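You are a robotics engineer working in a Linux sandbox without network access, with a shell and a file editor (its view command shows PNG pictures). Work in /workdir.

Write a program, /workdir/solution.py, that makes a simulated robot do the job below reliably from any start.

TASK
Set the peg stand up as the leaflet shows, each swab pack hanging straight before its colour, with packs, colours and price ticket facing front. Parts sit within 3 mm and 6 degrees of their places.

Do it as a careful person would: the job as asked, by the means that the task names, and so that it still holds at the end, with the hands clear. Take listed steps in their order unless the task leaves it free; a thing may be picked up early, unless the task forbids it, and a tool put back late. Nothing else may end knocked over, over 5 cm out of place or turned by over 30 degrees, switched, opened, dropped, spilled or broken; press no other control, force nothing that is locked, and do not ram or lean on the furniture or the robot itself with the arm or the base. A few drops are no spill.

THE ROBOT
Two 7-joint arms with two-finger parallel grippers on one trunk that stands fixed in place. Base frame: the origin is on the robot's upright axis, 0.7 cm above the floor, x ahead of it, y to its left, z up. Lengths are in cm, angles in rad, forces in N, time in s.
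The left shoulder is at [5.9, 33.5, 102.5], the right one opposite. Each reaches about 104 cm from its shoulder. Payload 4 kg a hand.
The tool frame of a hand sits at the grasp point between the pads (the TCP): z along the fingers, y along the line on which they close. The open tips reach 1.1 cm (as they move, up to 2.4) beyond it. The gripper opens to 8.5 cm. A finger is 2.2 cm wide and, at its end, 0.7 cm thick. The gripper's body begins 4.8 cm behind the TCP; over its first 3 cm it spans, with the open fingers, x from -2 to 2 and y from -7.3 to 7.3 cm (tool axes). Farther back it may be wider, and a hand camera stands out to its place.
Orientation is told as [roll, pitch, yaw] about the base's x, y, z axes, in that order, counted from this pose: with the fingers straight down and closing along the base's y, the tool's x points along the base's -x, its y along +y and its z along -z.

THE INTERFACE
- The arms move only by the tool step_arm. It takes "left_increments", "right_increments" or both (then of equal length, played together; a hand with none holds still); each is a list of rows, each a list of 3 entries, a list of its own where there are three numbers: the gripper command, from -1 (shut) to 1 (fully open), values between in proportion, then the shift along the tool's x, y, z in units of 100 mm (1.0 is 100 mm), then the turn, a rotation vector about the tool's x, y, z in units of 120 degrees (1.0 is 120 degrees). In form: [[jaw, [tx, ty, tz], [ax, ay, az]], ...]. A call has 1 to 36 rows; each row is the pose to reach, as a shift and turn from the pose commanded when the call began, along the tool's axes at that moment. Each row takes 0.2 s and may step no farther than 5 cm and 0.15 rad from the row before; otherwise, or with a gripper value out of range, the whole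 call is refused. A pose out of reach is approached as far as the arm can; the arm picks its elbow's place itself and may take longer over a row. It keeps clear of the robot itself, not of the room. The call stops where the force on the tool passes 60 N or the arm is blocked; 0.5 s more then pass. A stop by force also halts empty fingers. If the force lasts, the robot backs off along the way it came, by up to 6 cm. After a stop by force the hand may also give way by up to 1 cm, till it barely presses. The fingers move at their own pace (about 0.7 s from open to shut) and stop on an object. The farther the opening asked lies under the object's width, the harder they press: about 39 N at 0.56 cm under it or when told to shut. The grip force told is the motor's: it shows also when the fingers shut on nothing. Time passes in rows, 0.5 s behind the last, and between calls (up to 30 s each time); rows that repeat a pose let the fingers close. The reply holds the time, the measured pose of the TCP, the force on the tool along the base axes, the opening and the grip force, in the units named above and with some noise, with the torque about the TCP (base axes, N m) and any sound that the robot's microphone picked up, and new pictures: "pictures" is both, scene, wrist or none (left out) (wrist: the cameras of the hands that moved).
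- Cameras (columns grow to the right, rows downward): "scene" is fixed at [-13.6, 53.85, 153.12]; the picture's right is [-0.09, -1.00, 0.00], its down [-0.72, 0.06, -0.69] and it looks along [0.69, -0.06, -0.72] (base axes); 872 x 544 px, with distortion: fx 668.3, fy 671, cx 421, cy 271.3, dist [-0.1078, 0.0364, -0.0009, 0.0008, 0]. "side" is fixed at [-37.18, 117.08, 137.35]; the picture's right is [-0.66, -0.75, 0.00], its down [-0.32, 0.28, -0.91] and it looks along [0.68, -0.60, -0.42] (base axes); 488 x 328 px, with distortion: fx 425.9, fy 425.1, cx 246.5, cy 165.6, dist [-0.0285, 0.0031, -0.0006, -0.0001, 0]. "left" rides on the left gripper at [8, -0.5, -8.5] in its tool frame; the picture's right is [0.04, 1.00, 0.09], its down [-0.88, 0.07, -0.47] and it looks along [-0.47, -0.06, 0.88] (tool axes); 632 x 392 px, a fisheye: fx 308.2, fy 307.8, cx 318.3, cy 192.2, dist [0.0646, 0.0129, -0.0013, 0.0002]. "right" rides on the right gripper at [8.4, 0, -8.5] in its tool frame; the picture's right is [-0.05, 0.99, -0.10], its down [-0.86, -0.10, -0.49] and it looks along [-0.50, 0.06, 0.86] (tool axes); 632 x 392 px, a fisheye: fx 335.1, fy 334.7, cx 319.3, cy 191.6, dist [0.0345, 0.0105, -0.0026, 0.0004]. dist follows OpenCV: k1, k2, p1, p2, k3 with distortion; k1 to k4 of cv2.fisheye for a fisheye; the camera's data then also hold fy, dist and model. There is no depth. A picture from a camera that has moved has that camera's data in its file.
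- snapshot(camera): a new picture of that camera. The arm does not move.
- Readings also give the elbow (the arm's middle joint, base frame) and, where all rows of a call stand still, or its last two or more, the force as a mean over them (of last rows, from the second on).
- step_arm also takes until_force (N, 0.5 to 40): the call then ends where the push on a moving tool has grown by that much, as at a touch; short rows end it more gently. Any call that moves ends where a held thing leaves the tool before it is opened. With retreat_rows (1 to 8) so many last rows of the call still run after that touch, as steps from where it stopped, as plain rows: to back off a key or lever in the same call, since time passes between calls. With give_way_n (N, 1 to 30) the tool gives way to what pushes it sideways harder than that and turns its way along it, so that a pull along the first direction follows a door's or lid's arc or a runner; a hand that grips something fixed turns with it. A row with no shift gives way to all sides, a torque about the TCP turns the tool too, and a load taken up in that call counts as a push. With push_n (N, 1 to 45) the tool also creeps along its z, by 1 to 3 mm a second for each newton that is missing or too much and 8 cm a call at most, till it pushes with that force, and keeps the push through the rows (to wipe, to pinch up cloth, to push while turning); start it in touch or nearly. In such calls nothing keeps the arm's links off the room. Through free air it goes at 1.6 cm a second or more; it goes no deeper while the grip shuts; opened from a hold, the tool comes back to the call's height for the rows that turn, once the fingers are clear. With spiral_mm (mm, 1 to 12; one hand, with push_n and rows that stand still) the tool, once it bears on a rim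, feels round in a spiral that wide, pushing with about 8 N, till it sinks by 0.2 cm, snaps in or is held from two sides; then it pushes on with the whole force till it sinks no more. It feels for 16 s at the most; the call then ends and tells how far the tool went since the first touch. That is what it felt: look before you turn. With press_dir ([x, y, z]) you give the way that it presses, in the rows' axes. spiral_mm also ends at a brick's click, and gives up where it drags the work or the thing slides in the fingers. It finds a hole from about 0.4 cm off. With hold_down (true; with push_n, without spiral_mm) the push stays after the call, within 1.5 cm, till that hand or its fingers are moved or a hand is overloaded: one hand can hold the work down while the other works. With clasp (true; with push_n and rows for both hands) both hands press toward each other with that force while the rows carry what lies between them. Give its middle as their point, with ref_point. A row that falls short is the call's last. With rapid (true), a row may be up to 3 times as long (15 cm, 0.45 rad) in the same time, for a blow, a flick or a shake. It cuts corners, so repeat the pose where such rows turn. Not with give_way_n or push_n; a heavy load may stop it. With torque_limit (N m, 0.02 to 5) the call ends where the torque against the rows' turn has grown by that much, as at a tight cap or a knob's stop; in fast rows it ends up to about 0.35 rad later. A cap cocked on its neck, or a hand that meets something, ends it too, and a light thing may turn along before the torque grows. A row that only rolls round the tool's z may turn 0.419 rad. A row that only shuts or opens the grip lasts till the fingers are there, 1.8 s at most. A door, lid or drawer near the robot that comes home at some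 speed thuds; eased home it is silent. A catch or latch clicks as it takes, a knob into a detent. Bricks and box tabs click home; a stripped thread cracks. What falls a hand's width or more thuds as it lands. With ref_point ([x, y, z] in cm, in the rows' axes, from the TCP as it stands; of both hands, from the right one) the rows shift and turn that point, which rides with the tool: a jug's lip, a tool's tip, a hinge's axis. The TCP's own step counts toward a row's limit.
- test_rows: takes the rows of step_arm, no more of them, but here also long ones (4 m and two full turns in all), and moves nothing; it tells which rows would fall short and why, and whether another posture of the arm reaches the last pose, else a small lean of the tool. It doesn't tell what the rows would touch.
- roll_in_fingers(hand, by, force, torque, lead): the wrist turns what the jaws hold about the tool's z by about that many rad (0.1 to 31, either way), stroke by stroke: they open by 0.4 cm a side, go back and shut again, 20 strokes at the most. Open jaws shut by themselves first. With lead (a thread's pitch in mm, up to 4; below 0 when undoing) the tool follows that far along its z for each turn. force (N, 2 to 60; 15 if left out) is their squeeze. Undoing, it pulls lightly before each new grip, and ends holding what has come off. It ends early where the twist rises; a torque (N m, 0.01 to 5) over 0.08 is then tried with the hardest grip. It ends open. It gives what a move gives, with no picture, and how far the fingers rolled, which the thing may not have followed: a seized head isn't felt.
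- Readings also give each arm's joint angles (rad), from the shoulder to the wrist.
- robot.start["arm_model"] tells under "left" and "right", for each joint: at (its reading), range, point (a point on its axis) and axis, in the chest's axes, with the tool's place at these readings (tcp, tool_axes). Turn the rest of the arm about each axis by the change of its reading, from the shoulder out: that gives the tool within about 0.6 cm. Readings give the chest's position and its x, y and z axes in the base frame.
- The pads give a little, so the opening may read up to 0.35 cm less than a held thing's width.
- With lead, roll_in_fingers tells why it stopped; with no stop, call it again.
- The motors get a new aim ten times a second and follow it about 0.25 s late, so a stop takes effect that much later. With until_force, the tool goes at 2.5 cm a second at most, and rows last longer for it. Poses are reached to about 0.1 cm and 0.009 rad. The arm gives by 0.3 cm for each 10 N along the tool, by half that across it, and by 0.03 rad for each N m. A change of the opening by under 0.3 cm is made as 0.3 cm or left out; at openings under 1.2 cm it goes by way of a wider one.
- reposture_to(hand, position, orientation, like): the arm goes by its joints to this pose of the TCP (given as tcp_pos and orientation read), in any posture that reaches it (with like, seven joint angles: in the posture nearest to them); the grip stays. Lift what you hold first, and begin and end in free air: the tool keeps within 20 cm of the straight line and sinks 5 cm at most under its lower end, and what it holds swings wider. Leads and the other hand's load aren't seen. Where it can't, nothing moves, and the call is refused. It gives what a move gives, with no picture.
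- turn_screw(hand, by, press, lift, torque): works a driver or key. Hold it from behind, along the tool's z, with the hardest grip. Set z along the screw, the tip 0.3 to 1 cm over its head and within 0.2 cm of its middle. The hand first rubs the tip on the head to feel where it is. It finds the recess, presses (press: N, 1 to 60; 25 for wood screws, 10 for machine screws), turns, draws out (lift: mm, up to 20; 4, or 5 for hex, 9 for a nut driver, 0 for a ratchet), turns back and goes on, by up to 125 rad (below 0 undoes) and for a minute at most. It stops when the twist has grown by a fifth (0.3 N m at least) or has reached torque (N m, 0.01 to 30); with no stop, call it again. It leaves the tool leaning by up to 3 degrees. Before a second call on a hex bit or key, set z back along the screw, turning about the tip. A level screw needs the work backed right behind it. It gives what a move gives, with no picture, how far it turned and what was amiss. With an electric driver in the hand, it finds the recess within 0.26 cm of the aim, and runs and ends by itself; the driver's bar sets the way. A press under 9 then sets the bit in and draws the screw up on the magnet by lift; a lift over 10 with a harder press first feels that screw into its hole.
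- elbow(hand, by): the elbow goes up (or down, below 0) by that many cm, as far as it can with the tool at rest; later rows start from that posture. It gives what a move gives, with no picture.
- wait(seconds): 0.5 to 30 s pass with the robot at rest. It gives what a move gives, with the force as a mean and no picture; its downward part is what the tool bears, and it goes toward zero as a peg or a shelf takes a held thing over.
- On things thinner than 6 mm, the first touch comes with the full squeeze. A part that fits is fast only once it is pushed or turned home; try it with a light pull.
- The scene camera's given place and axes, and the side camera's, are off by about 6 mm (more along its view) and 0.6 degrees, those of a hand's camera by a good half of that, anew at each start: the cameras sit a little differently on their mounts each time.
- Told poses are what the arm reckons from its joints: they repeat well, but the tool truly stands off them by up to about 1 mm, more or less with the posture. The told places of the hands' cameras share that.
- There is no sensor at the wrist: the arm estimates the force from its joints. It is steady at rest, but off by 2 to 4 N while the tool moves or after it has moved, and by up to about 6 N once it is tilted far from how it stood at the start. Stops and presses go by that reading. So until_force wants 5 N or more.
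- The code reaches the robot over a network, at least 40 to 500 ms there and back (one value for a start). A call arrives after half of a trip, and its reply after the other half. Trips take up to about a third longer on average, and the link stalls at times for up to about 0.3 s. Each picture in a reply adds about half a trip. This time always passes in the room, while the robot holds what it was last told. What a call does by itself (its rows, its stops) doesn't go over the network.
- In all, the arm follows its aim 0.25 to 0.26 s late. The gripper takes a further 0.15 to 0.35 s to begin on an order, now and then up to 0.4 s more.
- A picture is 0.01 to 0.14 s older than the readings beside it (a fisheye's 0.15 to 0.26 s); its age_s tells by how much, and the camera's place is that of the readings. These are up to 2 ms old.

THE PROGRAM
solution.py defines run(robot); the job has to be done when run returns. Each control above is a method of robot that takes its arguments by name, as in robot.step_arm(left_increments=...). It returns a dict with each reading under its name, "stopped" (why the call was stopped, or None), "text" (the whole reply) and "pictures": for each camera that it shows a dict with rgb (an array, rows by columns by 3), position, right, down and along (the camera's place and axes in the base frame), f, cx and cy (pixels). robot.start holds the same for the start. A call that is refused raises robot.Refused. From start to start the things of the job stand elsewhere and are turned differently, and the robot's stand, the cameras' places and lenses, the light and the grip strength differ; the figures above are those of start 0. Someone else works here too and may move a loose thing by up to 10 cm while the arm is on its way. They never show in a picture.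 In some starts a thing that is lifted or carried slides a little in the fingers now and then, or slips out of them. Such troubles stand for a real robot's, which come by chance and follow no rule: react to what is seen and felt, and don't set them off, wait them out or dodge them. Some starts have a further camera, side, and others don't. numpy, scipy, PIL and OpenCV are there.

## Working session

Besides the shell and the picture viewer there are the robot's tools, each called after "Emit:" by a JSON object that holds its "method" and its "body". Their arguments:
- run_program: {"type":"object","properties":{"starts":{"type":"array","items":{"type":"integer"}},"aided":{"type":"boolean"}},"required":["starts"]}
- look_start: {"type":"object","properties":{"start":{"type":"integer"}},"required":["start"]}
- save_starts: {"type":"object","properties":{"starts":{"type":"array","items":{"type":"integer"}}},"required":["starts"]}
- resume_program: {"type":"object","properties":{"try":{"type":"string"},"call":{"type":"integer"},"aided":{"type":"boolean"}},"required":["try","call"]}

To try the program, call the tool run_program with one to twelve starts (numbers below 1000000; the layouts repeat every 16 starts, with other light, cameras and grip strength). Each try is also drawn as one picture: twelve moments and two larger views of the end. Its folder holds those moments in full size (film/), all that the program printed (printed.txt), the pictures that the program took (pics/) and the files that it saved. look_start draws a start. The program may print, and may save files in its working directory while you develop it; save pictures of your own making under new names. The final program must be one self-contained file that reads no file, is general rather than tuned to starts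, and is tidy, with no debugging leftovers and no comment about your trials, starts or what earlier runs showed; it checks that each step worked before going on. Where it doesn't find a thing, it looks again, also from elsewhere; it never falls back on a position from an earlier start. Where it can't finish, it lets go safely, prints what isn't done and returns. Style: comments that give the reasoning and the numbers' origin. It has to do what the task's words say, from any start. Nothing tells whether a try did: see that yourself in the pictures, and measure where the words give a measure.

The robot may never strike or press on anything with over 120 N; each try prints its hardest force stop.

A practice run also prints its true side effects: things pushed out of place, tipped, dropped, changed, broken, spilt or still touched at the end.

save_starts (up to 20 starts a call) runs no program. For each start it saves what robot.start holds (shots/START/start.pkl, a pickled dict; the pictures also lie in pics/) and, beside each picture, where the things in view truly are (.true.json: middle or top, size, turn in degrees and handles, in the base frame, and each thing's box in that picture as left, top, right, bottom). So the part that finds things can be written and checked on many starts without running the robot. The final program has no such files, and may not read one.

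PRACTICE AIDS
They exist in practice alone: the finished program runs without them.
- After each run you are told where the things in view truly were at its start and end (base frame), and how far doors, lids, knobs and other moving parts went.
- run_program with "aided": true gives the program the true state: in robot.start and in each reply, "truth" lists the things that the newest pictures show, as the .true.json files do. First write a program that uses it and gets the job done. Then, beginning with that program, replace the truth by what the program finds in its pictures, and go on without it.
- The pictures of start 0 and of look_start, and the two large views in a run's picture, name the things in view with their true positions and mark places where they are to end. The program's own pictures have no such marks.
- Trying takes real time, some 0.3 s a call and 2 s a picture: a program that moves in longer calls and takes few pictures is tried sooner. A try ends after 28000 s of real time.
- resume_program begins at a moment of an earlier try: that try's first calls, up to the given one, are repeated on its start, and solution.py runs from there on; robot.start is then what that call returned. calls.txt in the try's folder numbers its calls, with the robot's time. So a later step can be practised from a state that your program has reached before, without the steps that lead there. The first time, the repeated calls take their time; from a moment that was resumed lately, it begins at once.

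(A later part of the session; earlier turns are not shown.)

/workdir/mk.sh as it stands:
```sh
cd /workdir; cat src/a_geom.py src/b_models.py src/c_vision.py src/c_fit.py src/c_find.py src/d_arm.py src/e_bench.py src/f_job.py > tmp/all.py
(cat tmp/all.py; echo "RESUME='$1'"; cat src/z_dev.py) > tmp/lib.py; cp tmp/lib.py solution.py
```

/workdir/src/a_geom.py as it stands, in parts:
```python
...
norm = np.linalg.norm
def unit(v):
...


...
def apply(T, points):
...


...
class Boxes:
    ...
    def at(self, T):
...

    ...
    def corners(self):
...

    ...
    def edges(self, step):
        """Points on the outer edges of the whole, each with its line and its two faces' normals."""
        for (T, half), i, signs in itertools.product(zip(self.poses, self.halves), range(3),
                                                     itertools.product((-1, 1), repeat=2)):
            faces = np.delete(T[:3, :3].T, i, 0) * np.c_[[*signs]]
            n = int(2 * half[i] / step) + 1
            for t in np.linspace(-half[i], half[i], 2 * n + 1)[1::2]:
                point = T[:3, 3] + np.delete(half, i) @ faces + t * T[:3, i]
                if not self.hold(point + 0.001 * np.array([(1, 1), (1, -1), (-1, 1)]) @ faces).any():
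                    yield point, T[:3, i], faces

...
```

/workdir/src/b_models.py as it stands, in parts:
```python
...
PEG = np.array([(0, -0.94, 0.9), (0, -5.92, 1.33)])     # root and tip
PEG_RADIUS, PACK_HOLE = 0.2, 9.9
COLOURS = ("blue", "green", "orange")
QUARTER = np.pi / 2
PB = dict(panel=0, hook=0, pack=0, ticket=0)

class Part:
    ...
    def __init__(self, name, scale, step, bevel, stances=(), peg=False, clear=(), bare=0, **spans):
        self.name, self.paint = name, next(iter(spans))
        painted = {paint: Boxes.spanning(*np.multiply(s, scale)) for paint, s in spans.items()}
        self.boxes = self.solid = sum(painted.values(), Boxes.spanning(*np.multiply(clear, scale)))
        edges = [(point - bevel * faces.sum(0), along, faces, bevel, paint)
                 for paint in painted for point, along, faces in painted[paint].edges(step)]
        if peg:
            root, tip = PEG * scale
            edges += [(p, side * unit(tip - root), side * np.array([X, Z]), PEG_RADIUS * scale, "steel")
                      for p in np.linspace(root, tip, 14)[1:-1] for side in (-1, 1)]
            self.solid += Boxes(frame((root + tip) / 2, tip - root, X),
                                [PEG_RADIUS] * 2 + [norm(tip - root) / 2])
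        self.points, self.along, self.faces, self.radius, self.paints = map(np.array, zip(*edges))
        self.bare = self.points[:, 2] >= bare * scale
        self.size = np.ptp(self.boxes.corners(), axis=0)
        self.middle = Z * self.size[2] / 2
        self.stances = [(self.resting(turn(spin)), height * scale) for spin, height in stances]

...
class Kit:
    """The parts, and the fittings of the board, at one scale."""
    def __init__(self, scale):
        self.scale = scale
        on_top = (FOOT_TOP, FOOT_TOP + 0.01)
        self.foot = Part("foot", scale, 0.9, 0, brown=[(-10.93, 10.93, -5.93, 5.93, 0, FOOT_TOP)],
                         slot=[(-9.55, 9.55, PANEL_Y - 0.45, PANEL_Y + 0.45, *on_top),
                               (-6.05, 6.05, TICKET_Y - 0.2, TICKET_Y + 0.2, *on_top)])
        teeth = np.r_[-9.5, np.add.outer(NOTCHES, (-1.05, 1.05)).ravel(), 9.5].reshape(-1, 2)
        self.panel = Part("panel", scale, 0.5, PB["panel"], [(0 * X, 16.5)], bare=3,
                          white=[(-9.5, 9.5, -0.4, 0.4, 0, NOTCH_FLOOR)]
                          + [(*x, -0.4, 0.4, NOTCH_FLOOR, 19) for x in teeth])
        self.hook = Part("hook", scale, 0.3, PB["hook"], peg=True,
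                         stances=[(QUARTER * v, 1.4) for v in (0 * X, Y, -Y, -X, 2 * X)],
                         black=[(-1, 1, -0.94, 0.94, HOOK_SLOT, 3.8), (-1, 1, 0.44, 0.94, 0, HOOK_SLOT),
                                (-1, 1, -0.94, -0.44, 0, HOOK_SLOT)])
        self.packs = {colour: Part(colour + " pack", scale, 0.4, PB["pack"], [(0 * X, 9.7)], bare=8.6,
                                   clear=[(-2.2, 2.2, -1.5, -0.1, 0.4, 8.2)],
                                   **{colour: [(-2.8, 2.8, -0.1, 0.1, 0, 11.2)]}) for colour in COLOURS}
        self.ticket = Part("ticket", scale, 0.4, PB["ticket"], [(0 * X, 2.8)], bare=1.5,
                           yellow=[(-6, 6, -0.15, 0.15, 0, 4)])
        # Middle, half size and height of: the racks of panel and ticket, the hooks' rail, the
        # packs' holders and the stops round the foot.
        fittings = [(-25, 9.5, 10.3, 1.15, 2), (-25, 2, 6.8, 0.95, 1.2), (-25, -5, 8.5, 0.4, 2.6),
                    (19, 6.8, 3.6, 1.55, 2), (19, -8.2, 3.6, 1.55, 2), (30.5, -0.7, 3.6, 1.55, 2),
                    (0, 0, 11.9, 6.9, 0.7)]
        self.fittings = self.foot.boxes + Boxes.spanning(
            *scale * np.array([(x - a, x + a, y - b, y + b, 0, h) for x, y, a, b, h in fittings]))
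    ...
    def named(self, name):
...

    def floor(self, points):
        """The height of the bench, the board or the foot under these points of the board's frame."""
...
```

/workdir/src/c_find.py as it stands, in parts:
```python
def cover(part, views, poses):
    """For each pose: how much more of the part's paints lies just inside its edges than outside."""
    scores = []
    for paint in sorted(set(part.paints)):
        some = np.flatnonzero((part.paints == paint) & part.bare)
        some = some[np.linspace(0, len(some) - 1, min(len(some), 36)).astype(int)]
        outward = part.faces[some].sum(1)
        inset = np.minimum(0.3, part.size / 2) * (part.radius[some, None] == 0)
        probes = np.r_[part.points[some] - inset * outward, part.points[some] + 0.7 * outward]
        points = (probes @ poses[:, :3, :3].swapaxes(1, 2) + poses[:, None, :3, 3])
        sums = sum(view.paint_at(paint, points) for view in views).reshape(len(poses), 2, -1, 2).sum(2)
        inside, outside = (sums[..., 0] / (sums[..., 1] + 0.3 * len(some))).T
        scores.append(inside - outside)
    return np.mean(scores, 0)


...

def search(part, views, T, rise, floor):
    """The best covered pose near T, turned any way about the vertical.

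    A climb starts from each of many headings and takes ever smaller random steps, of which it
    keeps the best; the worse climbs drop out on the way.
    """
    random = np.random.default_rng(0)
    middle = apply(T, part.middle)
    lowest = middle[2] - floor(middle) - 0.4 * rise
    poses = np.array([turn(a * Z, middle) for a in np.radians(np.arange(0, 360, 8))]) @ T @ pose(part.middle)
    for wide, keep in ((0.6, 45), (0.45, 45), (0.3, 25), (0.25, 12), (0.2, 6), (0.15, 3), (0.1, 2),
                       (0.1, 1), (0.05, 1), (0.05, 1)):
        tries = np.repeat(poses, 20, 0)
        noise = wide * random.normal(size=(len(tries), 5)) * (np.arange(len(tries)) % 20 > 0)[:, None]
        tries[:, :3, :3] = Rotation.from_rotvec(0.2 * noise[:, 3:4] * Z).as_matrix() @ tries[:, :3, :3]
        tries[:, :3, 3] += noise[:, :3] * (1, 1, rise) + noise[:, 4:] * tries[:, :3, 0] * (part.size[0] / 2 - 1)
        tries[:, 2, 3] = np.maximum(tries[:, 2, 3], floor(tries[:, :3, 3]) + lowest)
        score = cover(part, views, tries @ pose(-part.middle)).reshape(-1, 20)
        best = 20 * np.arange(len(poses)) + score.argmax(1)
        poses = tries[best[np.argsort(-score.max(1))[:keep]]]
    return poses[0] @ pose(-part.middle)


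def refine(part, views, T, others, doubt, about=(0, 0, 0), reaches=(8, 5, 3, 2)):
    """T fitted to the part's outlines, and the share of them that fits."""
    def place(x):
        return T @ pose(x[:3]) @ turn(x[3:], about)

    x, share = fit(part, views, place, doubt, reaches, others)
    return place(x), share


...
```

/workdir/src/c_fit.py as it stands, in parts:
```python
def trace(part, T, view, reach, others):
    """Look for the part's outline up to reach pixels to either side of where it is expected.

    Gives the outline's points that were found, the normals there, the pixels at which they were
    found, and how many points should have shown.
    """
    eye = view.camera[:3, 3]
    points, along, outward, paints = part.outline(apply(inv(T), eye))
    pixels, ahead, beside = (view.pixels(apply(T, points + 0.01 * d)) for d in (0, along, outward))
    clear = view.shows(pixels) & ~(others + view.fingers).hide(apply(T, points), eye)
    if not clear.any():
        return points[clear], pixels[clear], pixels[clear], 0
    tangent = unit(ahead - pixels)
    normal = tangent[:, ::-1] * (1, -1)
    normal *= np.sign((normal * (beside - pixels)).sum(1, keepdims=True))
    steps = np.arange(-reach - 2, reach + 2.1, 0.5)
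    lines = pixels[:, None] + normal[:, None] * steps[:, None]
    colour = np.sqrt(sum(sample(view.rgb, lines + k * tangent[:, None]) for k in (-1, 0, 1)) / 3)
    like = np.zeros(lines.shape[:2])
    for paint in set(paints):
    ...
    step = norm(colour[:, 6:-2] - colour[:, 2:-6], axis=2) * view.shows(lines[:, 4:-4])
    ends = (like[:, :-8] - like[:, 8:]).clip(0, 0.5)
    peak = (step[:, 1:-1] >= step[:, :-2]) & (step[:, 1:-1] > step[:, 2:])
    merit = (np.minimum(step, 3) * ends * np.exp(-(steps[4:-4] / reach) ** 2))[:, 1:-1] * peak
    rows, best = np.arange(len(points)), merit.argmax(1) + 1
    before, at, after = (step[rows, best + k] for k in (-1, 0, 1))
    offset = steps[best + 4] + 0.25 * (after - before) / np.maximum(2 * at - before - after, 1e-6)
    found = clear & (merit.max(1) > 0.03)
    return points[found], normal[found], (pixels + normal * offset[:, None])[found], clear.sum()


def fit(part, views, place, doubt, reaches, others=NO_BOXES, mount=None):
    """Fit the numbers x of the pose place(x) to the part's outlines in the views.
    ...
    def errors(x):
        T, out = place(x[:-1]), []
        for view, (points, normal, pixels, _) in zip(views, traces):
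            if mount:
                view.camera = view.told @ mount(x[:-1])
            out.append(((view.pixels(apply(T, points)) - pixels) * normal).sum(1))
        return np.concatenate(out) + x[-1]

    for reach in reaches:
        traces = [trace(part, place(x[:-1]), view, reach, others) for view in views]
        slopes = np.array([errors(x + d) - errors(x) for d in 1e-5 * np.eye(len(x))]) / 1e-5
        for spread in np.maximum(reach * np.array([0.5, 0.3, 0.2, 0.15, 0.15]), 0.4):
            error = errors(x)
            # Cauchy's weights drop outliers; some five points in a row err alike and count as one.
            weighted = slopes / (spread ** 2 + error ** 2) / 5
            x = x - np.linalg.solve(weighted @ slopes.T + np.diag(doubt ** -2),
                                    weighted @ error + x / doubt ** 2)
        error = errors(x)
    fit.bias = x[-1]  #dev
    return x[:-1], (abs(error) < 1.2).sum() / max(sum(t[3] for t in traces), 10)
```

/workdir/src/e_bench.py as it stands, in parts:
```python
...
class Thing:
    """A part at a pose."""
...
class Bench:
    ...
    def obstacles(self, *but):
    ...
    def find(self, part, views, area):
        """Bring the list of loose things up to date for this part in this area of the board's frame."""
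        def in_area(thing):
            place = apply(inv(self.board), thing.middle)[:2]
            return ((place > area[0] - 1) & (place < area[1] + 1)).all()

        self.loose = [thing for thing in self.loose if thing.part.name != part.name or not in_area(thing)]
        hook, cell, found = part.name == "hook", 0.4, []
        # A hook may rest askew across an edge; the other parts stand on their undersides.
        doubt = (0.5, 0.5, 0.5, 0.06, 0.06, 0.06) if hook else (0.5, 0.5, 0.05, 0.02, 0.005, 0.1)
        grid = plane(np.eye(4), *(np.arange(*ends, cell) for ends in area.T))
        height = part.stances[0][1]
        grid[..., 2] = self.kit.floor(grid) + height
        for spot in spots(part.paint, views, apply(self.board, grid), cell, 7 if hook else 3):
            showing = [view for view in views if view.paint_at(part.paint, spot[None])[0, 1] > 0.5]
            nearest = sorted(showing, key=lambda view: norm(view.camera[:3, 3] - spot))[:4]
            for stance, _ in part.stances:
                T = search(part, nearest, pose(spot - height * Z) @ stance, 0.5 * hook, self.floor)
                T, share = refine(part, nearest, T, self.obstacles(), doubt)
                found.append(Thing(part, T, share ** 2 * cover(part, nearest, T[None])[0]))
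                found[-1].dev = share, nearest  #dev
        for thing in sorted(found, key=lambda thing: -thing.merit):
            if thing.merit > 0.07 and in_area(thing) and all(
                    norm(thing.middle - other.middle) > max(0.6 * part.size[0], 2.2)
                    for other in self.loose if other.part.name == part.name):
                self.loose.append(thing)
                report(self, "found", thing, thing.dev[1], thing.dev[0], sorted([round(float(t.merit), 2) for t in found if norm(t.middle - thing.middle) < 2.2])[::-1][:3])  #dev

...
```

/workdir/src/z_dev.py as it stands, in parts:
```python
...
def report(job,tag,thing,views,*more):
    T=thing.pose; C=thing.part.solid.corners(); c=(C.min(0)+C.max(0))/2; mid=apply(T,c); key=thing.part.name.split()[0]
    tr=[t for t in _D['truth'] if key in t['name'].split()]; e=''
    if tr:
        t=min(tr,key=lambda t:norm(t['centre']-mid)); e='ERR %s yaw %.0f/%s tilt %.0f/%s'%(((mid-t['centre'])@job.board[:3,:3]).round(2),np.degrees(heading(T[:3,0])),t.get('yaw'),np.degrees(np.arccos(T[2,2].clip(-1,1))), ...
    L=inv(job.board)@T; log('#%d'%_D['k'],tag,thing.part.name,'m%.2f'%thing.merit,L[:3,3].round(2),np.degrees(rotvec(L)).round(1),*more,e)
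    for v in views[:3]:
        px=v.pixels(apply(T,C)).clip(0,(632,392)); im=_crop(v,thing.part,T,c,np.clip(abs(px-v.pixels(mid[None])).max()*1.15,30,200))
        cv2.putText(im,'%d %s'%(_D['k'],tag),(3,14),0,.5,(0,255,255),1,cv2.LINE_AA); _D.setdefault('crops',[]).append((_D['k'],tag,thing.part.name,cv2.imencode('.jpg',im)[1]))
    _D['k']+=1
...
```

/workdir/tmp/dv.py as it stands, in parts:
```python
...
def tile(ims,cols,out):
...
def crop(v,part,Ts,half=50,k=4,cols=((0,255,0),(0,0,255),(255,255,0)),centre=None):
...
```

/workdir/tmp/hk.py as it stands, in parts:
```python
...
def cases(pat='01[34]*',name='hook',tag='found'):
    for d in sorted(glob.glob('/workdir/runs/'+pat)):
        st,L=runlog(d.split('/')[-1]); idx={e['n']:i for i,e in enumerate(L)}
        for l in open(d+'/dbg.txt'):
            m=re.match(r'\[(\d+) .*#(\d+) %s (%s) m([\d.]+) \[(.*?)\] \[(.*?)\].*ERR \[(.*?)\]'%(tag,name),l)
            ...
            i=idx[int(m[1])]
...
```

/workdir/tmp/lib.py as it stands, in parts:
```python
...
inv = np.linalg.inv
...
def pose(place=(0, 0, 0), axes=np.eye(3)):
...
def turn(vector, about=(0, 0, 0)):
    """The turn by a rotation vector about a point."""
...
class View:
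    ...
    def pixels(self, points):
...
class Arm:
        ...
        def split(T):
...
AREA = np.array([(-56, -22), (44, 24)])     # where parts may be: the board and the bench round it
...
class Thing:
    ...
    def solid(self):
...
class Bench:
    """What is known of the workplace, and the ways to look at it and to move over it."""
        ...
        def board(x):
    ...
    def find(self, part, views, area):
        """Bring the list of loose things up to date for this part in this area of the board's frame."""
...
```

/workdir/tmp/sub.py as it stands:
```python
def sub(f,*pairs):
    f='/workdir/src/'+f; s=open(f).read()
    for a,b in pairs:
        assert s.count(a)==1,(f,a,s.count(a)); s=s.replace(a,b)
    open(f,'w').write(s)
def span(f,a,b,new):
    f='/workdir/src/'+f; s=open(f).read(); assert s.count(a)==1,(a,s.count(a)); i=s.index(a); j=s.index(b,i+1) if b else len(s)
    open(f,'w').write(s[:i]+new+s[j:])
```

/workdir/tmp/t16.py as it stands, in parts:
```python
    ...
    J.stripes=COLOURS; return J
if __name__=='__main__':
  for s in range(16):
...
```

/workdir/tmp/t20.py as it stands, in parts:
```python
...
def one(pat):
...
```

View /workdir/tmp/a.jpg

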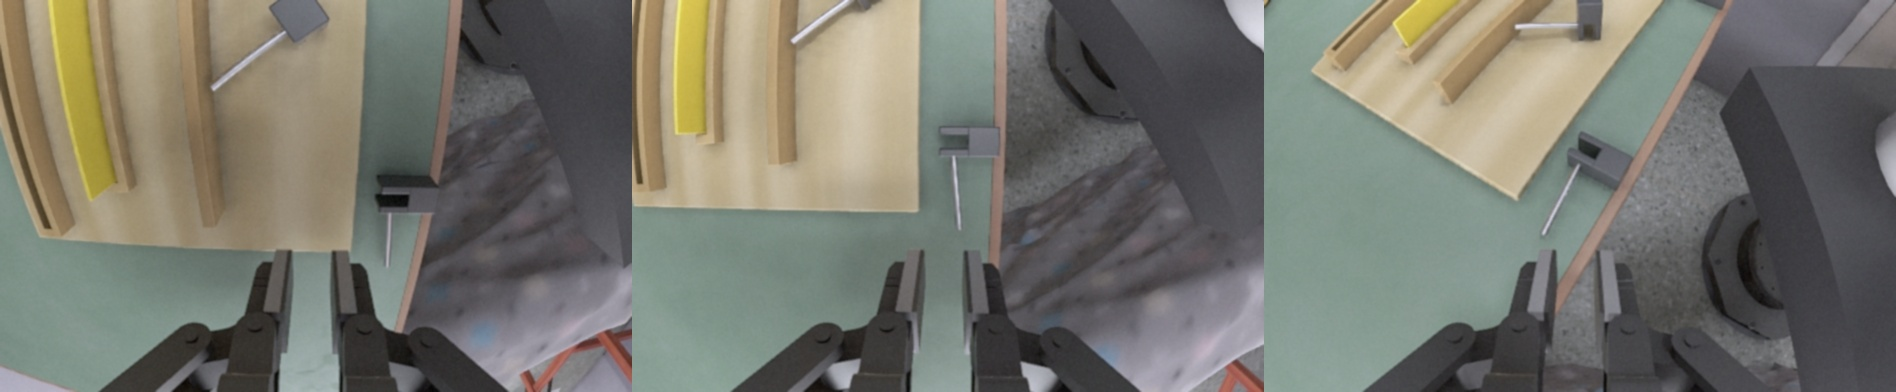

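```bash
cd /workdir/tmp && cp -r ../src ../src_014 && cat > e1.py <<'E'
from sub import *
sub('a_geom.py',('''"""Points on the outer edges of the whole, each with its line and its two faces' normals."""''','''"""Pieces of the whole's outer edges: middle, extent and the two faces' normals."""'''),
 ("n = int(2 * half[i] / step) + 1\n            for t","n = int(2 * half[i] / step) + 2\n            for t"),
 ("yield point, T[:3, i], faces","yield point, T[:3, i] * 2 * half[i] / n, faces"))
sub('b_models.py',("PB = dict(panel=0, hook=0, pack=0, ticket=0)","PB = dict(panel=0.12, hook=0.12, pack=0.03, ticket=0.1, pw=2.75, ph=11.2)"),
 ("PEG_RADIUS, PACK_HOLE = 0.2, 9.9","PEG_RADIUS, PACK_HOLE = 0.18, 9.9"),
 ("(p, side * unit(tip - root), side","(p, side * (tip - root) / 13, side"),
 ("(-2.8, 2.8, -0.1, 0.1, 0, 11.2)","(-PB['pw'], PB['pw'], -0.1, 0.1, 0, PB['ph'])"))
sub('c_find.py',("* (part.radius[some, None] == 0)",'* (paint != "steel")'))
sub('c_fit.py',('''    Gives the outline's points that were found, the normals there, the pixels at which they were
    found, and how many points should have shown.''','''    Gives the outline's points that were found, the normals there, the pixels at which they were
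    found, their weights, and the weight of all the points that should have shown.'''),
 ("return points[clear], pixels[clear], pixels[clear], 0","return points[clear], pixels[clear], pixels[clear], np.zeros(0), 0"),
 ("    return points[found], normal[found], (pixels + normal * offset[:, None])[found], clear.sum()",
  '''    # Points along some 30 px of an edge err alike, so together they count as one.
    weights = (norm(ahead - pixels, axis=1) / 0.01 / 30).clip(0.03, 0.5)
    pixels += normal * offset[:, None]
    return points[found], normal[found], pixels[found], weights[found], weights[clear].sum()'''),
 ("(points, normal, pixels, _) in zip","(points, normal, pixels, *_) in zip"),
 ("        slopes = np.array(","        weights = np.concatenate([traced[3] for traced in traces])\n        slopes = np.array("),
 ('''            # Cauchy's weights drop outliers; some five points in a row err alike and count as one.
            weighted = slopes / (spread ** 2 + error ** 2) / 5''','''            weighted = slopes * weights / (spread ** 2 + error ** 2)    # Cauchy's: drops outliers'''),
 ("(abs(error) < 1.2).sum() / max(sum(t[3] for t in traces), 10)","weights[abs(error) < 1.2].sum() / max(sum(traced[4] for traced in traces), 1)"))
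E
python3 e1.py; sh ../mk.sh; cat > t21.py <<'E'
from hk import *
cv2.setNumThreads(1)
for spec in sys.argv[1:]:
  name,tag,var=spec.split(';'); C=[c for c in cases('01[34]*',name,tag) if norm(c['err'])<.5]; key=name.split()[-1]
  for b in eval(var):
    lib.PB.update(b); lib.PEG_RADIUS=b.get('r',lib.PEG_RADIUS); R=[]; kits={}
    for c in C:
        k=c['st']['k']; K=kits[k]=kits.get(k) or Kit(k)
        p=K.named(c['name']); T,share=refine(p,c['V'],c['T'],K.fittings.at(c['st']['board']),(.5,)*3+((.06,)*3 if tag=='found' else (.01,)*3),p.middle,(12,8,5,3,2))
        Cn=p.solid.corners(); mid=apply(T,(Cn.min(0)+Cn.max(0))/2); e=min(((mid-t['centre'])@T[:3,:3] for t in c['truth'] if key in t['name']),key=norm)
        R.append((share,fit.bias,*e))
    R=np.array(R); print(name,tag,len(R),b,R.mean(0),R.std(0),'min share %.2f'%R[:,0].min())
E
python3 t21.py 'panel;load;[{}]' 'panel;found;[{}]' 'ticket;found;[{}]' 'hook;load;[{}]' 'hook;found;[{}]' 'hook;base;[{}]' & python3 t21.py '\w+ pack;load;[dict(pw=w) for w in (2.8,2.75,2.7)]' '\w+ pack;hover;[dict(pw=w) for w in (2.8,2.75,2.7)]' '\w+ pack;found;[dict(pw=w) for w in (2.8,2.75,2.7)]' ; wait
```

```text
\w+ pack load 86 {'pw': 2.8} [ 0.76 -0.02 -0.02 -0.15 -0.27] [0.07 0.05 0.06 0.06 0.1 ] min share 0.53
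\w+ pack load 86 {'pw': 2.75} [ 0.75 -0.   -0.02 -0.08 -0.16] [0.07 0.05 0.05 0.06 0.1 ] min share 0.52
\w+ pack load 86 {'pw': 2.7} [ 0.75  0.   -0.02 -0.01 -0.05] [0.07 0.05 0.05 0.06 0.1 ] min share 0.53
\w+ pack hover 22 {'pw': 2.8} [ 0.76 -0.13 -0.03 -0.06 -0.29] [0.15 0.06 0.07 0.07 0.1 ] min share 0.39
\w+ pack hover 22 {'pw': 2.75} [ 0.74 -0.06 -0.03 -0.02 -0.12] [0.15 0.07 0.07 0.07 0.1 ] min share 0.40
\w+ pack hover 22 {'pw': 2.7} [ 0.72  0.02 -0.04  0.02  0.04] [0.15 0.06 0.06 0.07 0.1 ] min share 0.37
\w+ pack found 9 {'pw': 2.8} [ 0.85 -0.53 -0.02  0.02 -0.2 ] [0.06 0.24 0.06 0.13 0.1 ] min share 0.77
\w+ pack found 9 {'pw': 2.75} [ 0.86 -0.11 -0.02  0.01 -0.24] [0.05 0.13 0.06 0.11 0.1 ] min share 0.77
\w+ pack found 9 {'pw': 2.7} [ 0.83  0.28 -0.04  0.02 -0.28] [0.04 0.23 0.05 0.11 0.09] min share 0.77
panel load 36 {} [ 0.98  0.07 -0.02  0.03 -0.02] [0.03 0.09 0.09 0.06 0.11] min share 0.87
panel found 10 {} [ 0.99  0.11 -0.02 -0.   -0.01] [0.01 0.07 0.07 0.06 0.11] min share 0.98
ticket found 4 {} [ 1.   -0.03  0.    0.03 -0.06] [0.   0.1  0.08 0.06 0.11] min share 1.00
hook load 113 {} [ 0.63 -0.16 -0.06  0.   -0.02] [0.11 0.42 0.14 0.06 0.19] min share 0.30
hook found 48 {} [ 0.81 -0.27  0.01 -0.02  0.05] [0.08 0.32 0.1  0.06 0.12] min share 0.66
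hook base 68 {} [ 0.64 -0.08 -0.02  0.   -0.12] [0.15 0.46 0.11 0.14 0.47] min share 0.31
```

```bash
cd /workdir/tmp && cat > t24.py <<'E'
from hk import *
ims=[]
for tag,pick in (('found',(0,4)),('load',(0,40,70))):
    C=[c for c in cases('01[34]*',r'\w+ pack',tag) if norm(c['err'])<.5]
    for i in pick:
        c=C[i]; k=c['st']['k']; p=Kit(k).named(c['name']); t=[t for t in c['truth'] if c['name'].split()[0] in t['name']][0]
        print(c['id'],np.array(t['size'])/k,t['tilt'],np.diff(t['foot_top_z'])/k)
        T2=pose(-c['st']['board'][:3,:3]@c['err'])@c['T']
        for v in c['V'][::2]: ims.append(cv2.resize(crop(v,p,[T2],half=60 if tag=='found' else 150,k=4 if tag=='found' else 2,centre=(0,0,10*k),cols=((255,0,255),)),(480,480)))
tile(ims,4,'a.jpg')
E
python3 t24.py
```

```text
13/0#69 [ 5.64  1.61 11.17] 0 [11.17]
13/6#69 [ 5.54  1.57 11.19] 0 [11.19]
13/0#59 [ 5.64  1.61 11.17] 0 [11.17]
14/1#58 [ 5.63  1.64 11.15] 5 [11.25]
14/4#73 [ 5.58  1.59 11.15] 5 [11.25]
```

View /workdir/tmp/a.jpg

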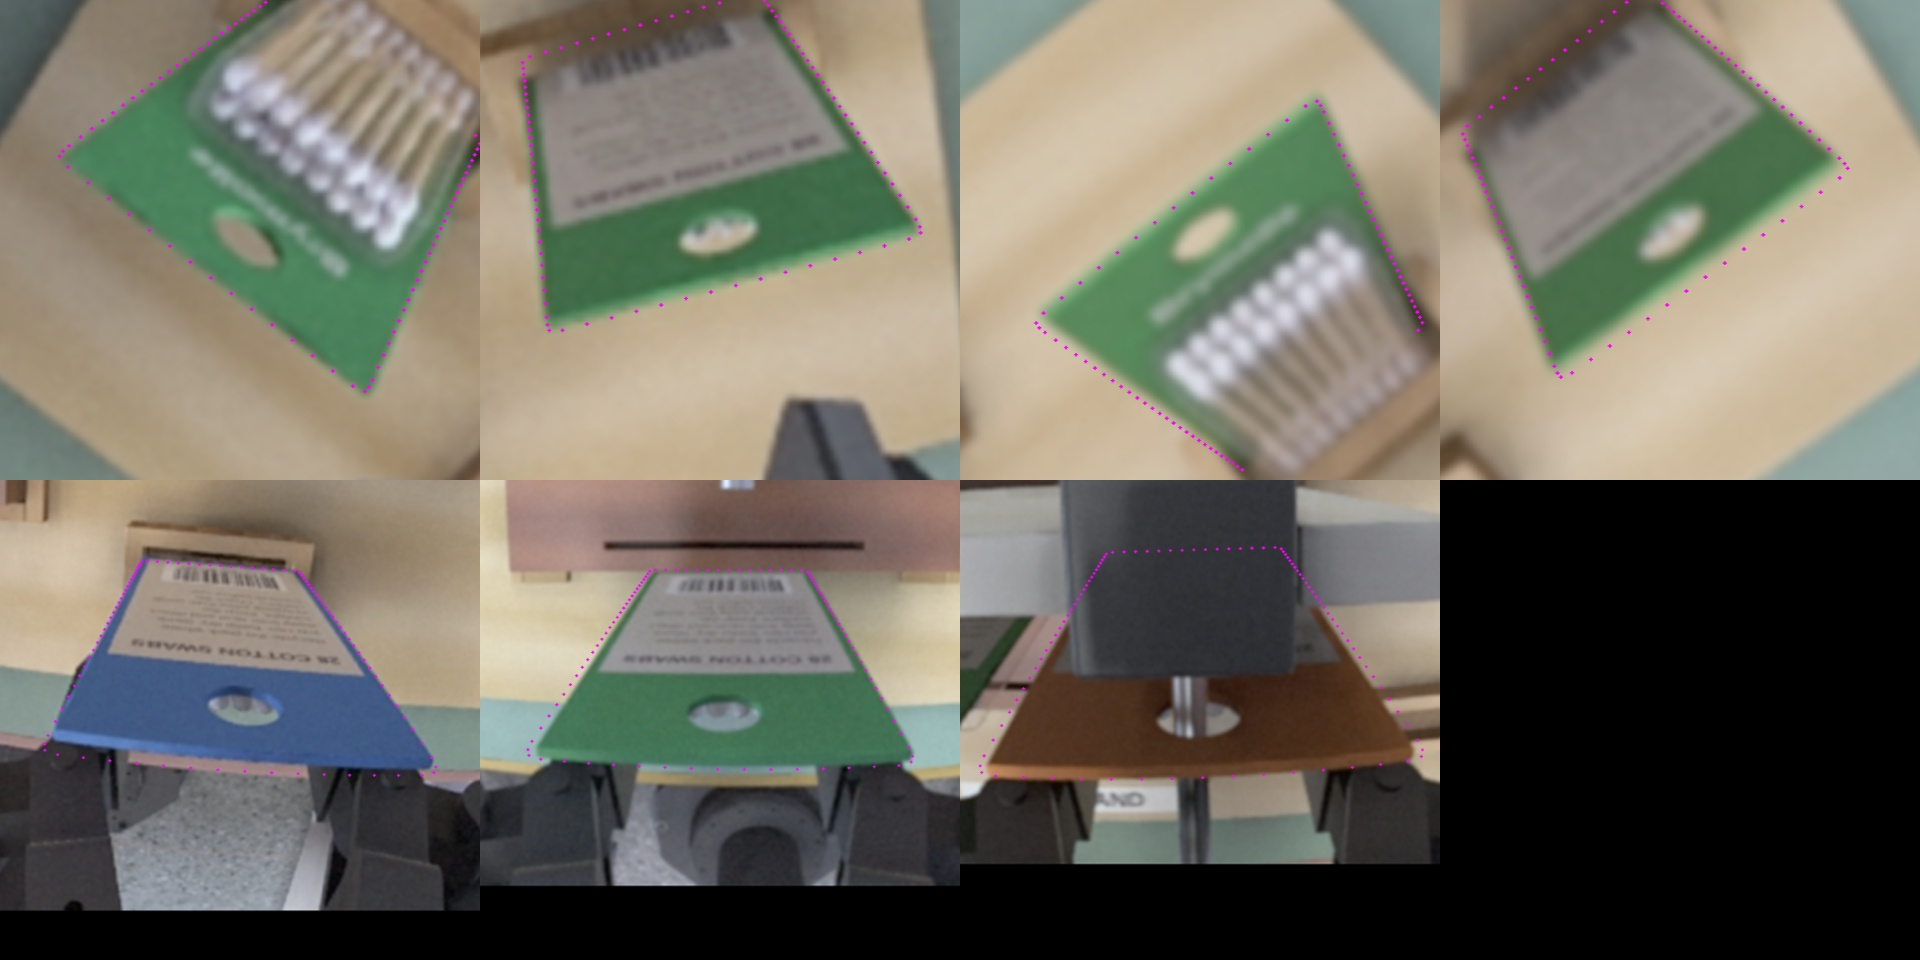

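```bash
cd /workdir/tmp && sed -i 's/mid=apply(T,(Cn.min(0)+Cn.max(0))\/2);/mid=apply(T,(Cn.min(0)+Cn.max(0))\/2 if key!="pack" else np.array([0,-.7,5.6])*k);/' t21.py && sed -i 's/c=(C.min(0)+C.max(0))\/2; mid/c=(C.min(0)+C.max(0))\/2 if "pack" not in thing.part.name else np.array([0,-.7,5.6])*job.kit.scale; mid/' ../src/z_dev.py; V='[dict(pw=w,ph=h) for w,h in ((2.74,11.05),(2.74,11.1),(2.72,11.1))]'; python3 t21.py "\w+ pack;load;$V" & python3 t21.py "\w+ pack;hover;$V" "\w+ pack;found;$V" "\w+ pack;review;$V" > o2; wait; cat o2
```

```text
\w+ pack load 86 {'pw': 2.74, 'ph': 11.05} [ 0.75  0.01 -0.02 -0.07  0.01] [0.07 0.05 0.05 0.06 0.1 ] min share 0.51
\w+ pack load 86 {'pw': 2.74, 'ph': 11.1} [ 0.75  0.01 -0.02 -0.07 -0.04] [0.07 0.05 0.05 0.06 0.1 ] min share 0.52
\w+ pack load 86 {'pw': 2.72, 'ph': 11.1} [ 0.75  0.01 -0.02 -0.04  0.  ] [0.07 0.05 0.05 0.06 0.1 ] min share 0.52
\w+ pack hover 22 {'pw': 2.74, 'ph': 11.05} [ 0.73 -0.   -0.03 -0.02  0.01] [0.15 0.07 0.07 0.07 0.1 ] min share 0.40
\w+ pack hover 22 {'pw': 2.74, 'ph': 11.1} [ 0.74 -0.02 -0.03 -0.02 -0.02] [0.15 0.07 0.07 0.07 0.1 ] min share 0.40
\w+ pack hover 22 {'pw': 2.72, 'ph': 11.1} [ 0.73  0.02 -0.04 -0.    0.04] [0.15 0.07 0.06 0.07 0.1 ] min share 0.38
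\w+ pack found 9 {'pw': 2.74, 'ph': 11.05} [ 0.85 -0.01 -0.02  0.01 -0.11] [0.06 0.12 0.07 0.11 0.1 ] min share 0.74
\w+ pack found 9 {'pw': 2.74, 'ph': 11.1} [ 0.85 -0.01 -0.02  0.01 -0.16] [0.06 0.12 0.07 0.11 0.1 ] min share 0.74
\w+ pack found 9 {'pw': 2.72, 'ph': 11.1} [ 0.82  0.19 -0.02  0.01 -0.17] [0.05 0.08 0.06 0.1  0.1 ] min share 0.74
\w+ pack review 17 {'pw': 2.74, 'ph': 11.05} [ 0.43  0.03 -0.05 -0.01 -0.  ] [0.07 0.18 0.08 0.14 0.17] min share 0.32
\w+ pack review 17 {'pw': 2.74, 'ph': 11.1} [ 0.43  0.02 -0.05 -0.01 -0.03] [0.06 0.19 0.08 0.14 0.16] min share 0.31
\w+ pack review 17 {'pw': 2.72, 'ph': 11.1} [ 0.42  0.04 -0.04 -0.01 -0.03] [0.06 0.15 0.08 0.13 0.19] min share 0.31
```

```bash
cd /workdir/tmp && cat > e2.py <<'E'
from sub import *
sub('b_models.py',("PB = dict(panel=0.12, hook=0.12, pack=0.03, ticket=0.1, pw=2.75, ph=11.2)\n",""),
 ('PB["panel"]','0.12'),('PB["hook"]','0.12'),('PB["pack"]','0.03'),('PB["ticket"]','0.1'),
 ("(-PB['pw'], PB['pw'], -0.1, 0.1, 0, PB['ph'])","(-2.73, 2.73, -0.1, 0.1, 0, 11.06)"))
span('c_find.py','def search(','def refine(','''def search(part, views, T, rise, floor):
    """The best covered poses near T, turned any way about the vertical: three distinct ones.

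    A climb starts from each of many headings and takes ever smaller random steps, of which it
    keeps the best. The worse climbs drop out on the way, and so do those that meet a better one.
    """
    random = np.random.default_rng(0)
    middle = apply(T, part.middle)
    lowest = middle[2] - floor(middle) - 0.4 * rise
    poses = np.array([turn(a * Z, middle) for a in np.radians(np.arange(0, 360, 8))]) @ T @ pose(part.middle)
    for wide, keep, apart in ((0.6, 45, 0), (0.45, 45, 0), (0.3, 25, 0.03), (0.25, 12, 0.08), (0.2, 7, 0.15),
                              (0.15, 4, 0.25), (0.1, 3, 0.3), (0.1, 3, 0.3), (0.05, 3, 0.3)):
        tries = np.repeat(poses, 20, 0)
        noise = wide * random.normal(size=(len(tries), 5)) * (np.arange(len(tries)) % 20 > 0)[:, None]
        tries[:, :3, :3] = Rotation.from_rotvec(0.2 * noise[:, 3:4] * Z).as_matrix() @ tries[:, :3, :3]
        tries[:, :3, 3] += noise[:, :3] * (1, 1, rise) + noise[:, 4:] * tries[:, :3, 0] * (part.size[0] / 2 - 1)
        tries[:, 2, 3] = np.maximum(tries[:, 2, 3], floor(tries[:, :3, 3]) + lowest)
        score = cover(part, views, tries @ pose(-part.middle)).reshape(-1, 20)
        best = 20 * np.arange(len(poses)) + score.argmax(1)
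        poses = tries[best[np.argsort(-score.max(1))]]
        axes = poses[:, :3, :3].reshape(-1, 9)
        poses = poses[~np.tril(axes @ axes.T > 1 + 2 * np.cos(apart), -1).any(1)][:keep]
    return poses @ pose(-part.middle)


''')
span('e_bench.py','            for stance, _ in part.stances:\n                T = search','                found[-1].dev','''            poses = np.concatenate([search(part, nearest, pose(spot - height * Z) @ stance, 0.5 * hook, self.floor)
                                    for stance, _ in part.stances])
            for T in poses[np.argsort(-cover(part, nearest, poses))[:6]]:
                T, share = refine(part, nearest, T, self.obstacles(), doubt)
                found.append(Thing(part, T, share ** 2 * cover(part, nearest, T[None])[0]))
''')
E
python3 e2.py; sh ../mk.sh; time python3 t20.py '01[34]*'
cat > t25.py <<'E'
from hk import *
R={}
for c in cases('014*','hook','base'):
    st=c['st']; K=Kit(st['k']); B=st['board']; k=st['k']
    th=[Thing(K.named(t[0]),t[1]) for t in st['built']]; P=th[0].pose
    others=sum((t.solid for t in th[1:4]),K.foot.boxes.at(B))
    T,share=refine(K.panel,c['V'],P,others,(0.02, 0.05, 0.02, 0.01, 1e-4, 0.003))
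    x=apply(inv(P),c['T'][:3,3])[0]; mid=apply(T,(x,-2.5*k,17.5*k)); e=min(((mid-t['centre'])@B[:3,:3] for t in c['truth'] if 'hook' in t['name']),key=norm)
    cam=apply(inv(P),c['V'][0].camera[:3,3])
    R.setdefault((len(c['V']),'far' if cam[2]>28 else int(round(cam[1]/3))),[]).append((share,e[1],c['err'][1]))
for k,v in R.items(): v=np.array(v); print(k,len(v),v.mean(0),v.std(0),v.min(0),v.max(0))
E
python3 t25.py
```

```text
 0.80 [.42,.15] | 0.79 [.31,.26] | 0.81 [.36,.19] | 0.75 [.31,.14] BAD(13/0#37 [-12. -20.   2.])0.50 [.08,.08] | 0.91 [.61,.18]
 0.94 [.56,.25] 0.89 [.52,.32] | 0.94 [.55,.24] 0.90 [.53,.3] | 0.96 [.65,.56] 0.87 [.37,.31] | 0.95 [.63,.55] 0.82 [.34,.24] | 0.85 [.52,.2]
 0.91 [.37,.21] | 0.85 [.43,.29] | 0.84 [.51,.39] | BAD(13/5#38 [ 1. 11.  2.])0.84 [.46,.4] | 0.84 [.44,.26]
 0.65 [.29,.28] 0.68 [.22,.1] | BAD(13/6#18 [-37.   2.  -0.])0.70 [.3,.29] BAD(13/6#18 [-33.  -9.   2.])0.78 [.3,.1] | BAD(13/6#27 [-10. -16.  -0.])0.83 [.45,.38] | 0.75 [.37,.27] 0.73 [.35,.25] | 0.76 [.38,.25] 0.73 [.35,.23] | 0.92 [.61,.22] 0.75 [.36,.26] | 0.92 [.61,.17] 0.73 [.35,.22] | 0.85 [.53,.4]
 0.80 [.3,.1] | 0.73 [.34,.2] 0.75 [.26,.08] | 0.83 [.44,.31] 0.75 [.26,.08] | BAD(14/1#36 [ -7. -12.   2.])0.82 [.4,.34]
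 0.87 [.39,.29] 0.79 [.39,.29] | 0.87 [.39,.29] 0.76 [.36,.27] | 0.83 [.44,.35] 0.86 [.37,.26] | 0.85 [.47,.32] 0.86 [.37,.28] | 0.86 [.49,.41] | 0.79 [.43,.33] | 0.85 [.5,.21] | 0.84 [.47,.39] | 0.80 [.43,.36] | 0.79 [.42,.34]
 0.89 [.4,.2] | 0.87 [.33,.18] BAD(14/3#26 [  1. -12.   0.])0.47 [.18,.09] | BAD(14/3#38 [  2. -12.   1.])0.70 [.21,.16] | 0.62 [.13,.11] | 0.71 [.21,.18] | 0.88 [.52,.47]
 0.89 [.43,.15] 0.82 [.41,.14] | 0.81 [.4,.14] 0.82 [.37,.18] | 0.90 [.56,.14] | 0.77 [.38,.13]
 0.68 [.32,.24] | 0.84 [.5,.23] | 0.80 [.48,.23]

(1, -1) 12 [ 0.01 -0.24  0.05] [0.03 0.08 0.05] [ 0.   -0.35 -0.03] [ 0.1  -0.09  0.12]
(1, 0) 12 [ 0.46 -0.18 -0.03] [0.46 0.11 0.06] [ 0.   -0.35 -0.16] [1.   0.04 0.06]
(1, 'far') 17 [ 0.73 -0.04 -0.09] [0.3  0.1  0.04] [ 0.   -0.29 -0.17] [ 1.    0.07 -0.04]
real	0m49.312s
user	1m33.816s
sys	0m1.887s
```

```bash
cd /workdir/tmp && cat > t20.py <<'E'
from hk import *
from multiprocessing import Pool
cv2.setNumThreads(1)
def one(pat):
  out=[];ims=[];done=set();E=[]
  for c in cases(pat):
    J=Bench.__new__(Bench); J.board=c['st']['board']; J.kit=K=Kit(c['st']['k']); J.loose=[]; J.built=[]
    place=apply(inv(J.board)@c['T'],K.hook.middle)[:2]; R=[]
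    lib.report=lambda job,tag,th,v,share,m:R.append((th,share,m))
    J.find(K.hook,c['V'],(place+[[-11],[11]]).clip(*AREA))
    if not R: out.append('NONE '+c['id'])
    for th,share,m in R:
        C=K.hook.solid.corners(); mid=apply(th.pose,(C.min(0)+C.max(0))/2); t=min((t for t in c['truth'] if 'hook' in t['name']),key=lambda t:norm(t['centre']-mid)); e=(mid-t['centre'])@J.board[:3,:3]
        if norm(e)>.42:
            out.append('BAD %s %s e%s tilt %.0f/%s share %.2f %s'%(c['id'],apply(inv(J.board),th.middle).round(),e,np.degrees(np.arccos(th.pose[2,2])),t['tilt'],share,m))
            ims+=[crop(v,K.hook,[th.pose],half=80,k=2) for v in (c['V']*2)[:3]]
        else: E.append(np.r_[e,share,m[0]])
  return out,ims,E
if __name__=='__main__':
  I=[];A=[]
  with Pool(2) as p:
    for o,ims,E in p.map(one,[d.split('/')[-1] for d in sorted(glob.glob('/workdir/runs/'+sys.argv[1]))]):
        for l in o: print(l)
        I+=ims;A+=E
  A=np.array(A);print(len(A),A.mean(0),A.std(0),A.min(0))
  if I: tile(I[:24],6,'a.jpg')
E
python3 t20.py '01[34]*'
```

```text
BAD 13/0#37 [-12. -20.   2.] e[ 0.59 -1.69 -0.01] tilt 1/0 share 0.50 [0.08, 0.08, 0.07]
BAD 13/5#38 [ 1. 11.  2.] e[-0.01  0.01  0.49] tilt 1/0 share 0.84 [0.46, 0.4, 0.16]
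BAD 13/5#44 [ 1. 11.  1.] e[ 0.03  0.04 -0.44] tilt 2/0 share 0.84 [0.44, 0.26, 0.13]
BAD 13/6#18 [-37.   2.  -0.] e[ 0.52  0.45 -0.6 ] tilt 180/90 share 0.70 [0.3, 0.29, 0.27]
BAD 13/6#18 [-33.  -9.   2.] e[-0.16  0.32  0.46] tilt 0/0 share 0.78 [0.3, 0.1, 0.09]
BAD 13/6#27 [-10. -16.  -0.] e[-0.12  0.81 -0.51] tilt 176/90 share 0.83 [0.45, 0.38, 0.33]
BAD 14/1#36 [ -7. -12.   2.] e[0.07 0.02 0.49] tilt 1/0 share 0.82 [0.4, 0.34, 0.13]
BAD 14/3#26 [  1. -12.   0.] e[ 0.11  2.77 -1.8 ] tilt 91/0 share 0.47 [0.18, 0.09, 0.07]
BAD 14/3#38 [  2. -12.   1.] e[-3.16  2.41 -1.01] tilt 3/0 share 0.70 [0.21, 0.16, 0.11]
61 [-0.04 -0.    0.09  0.82  0.42] [0.08 0.09 0.12 0.07 0.11] [-0.21 -0.2  -0.33  0.62  0.13]
```

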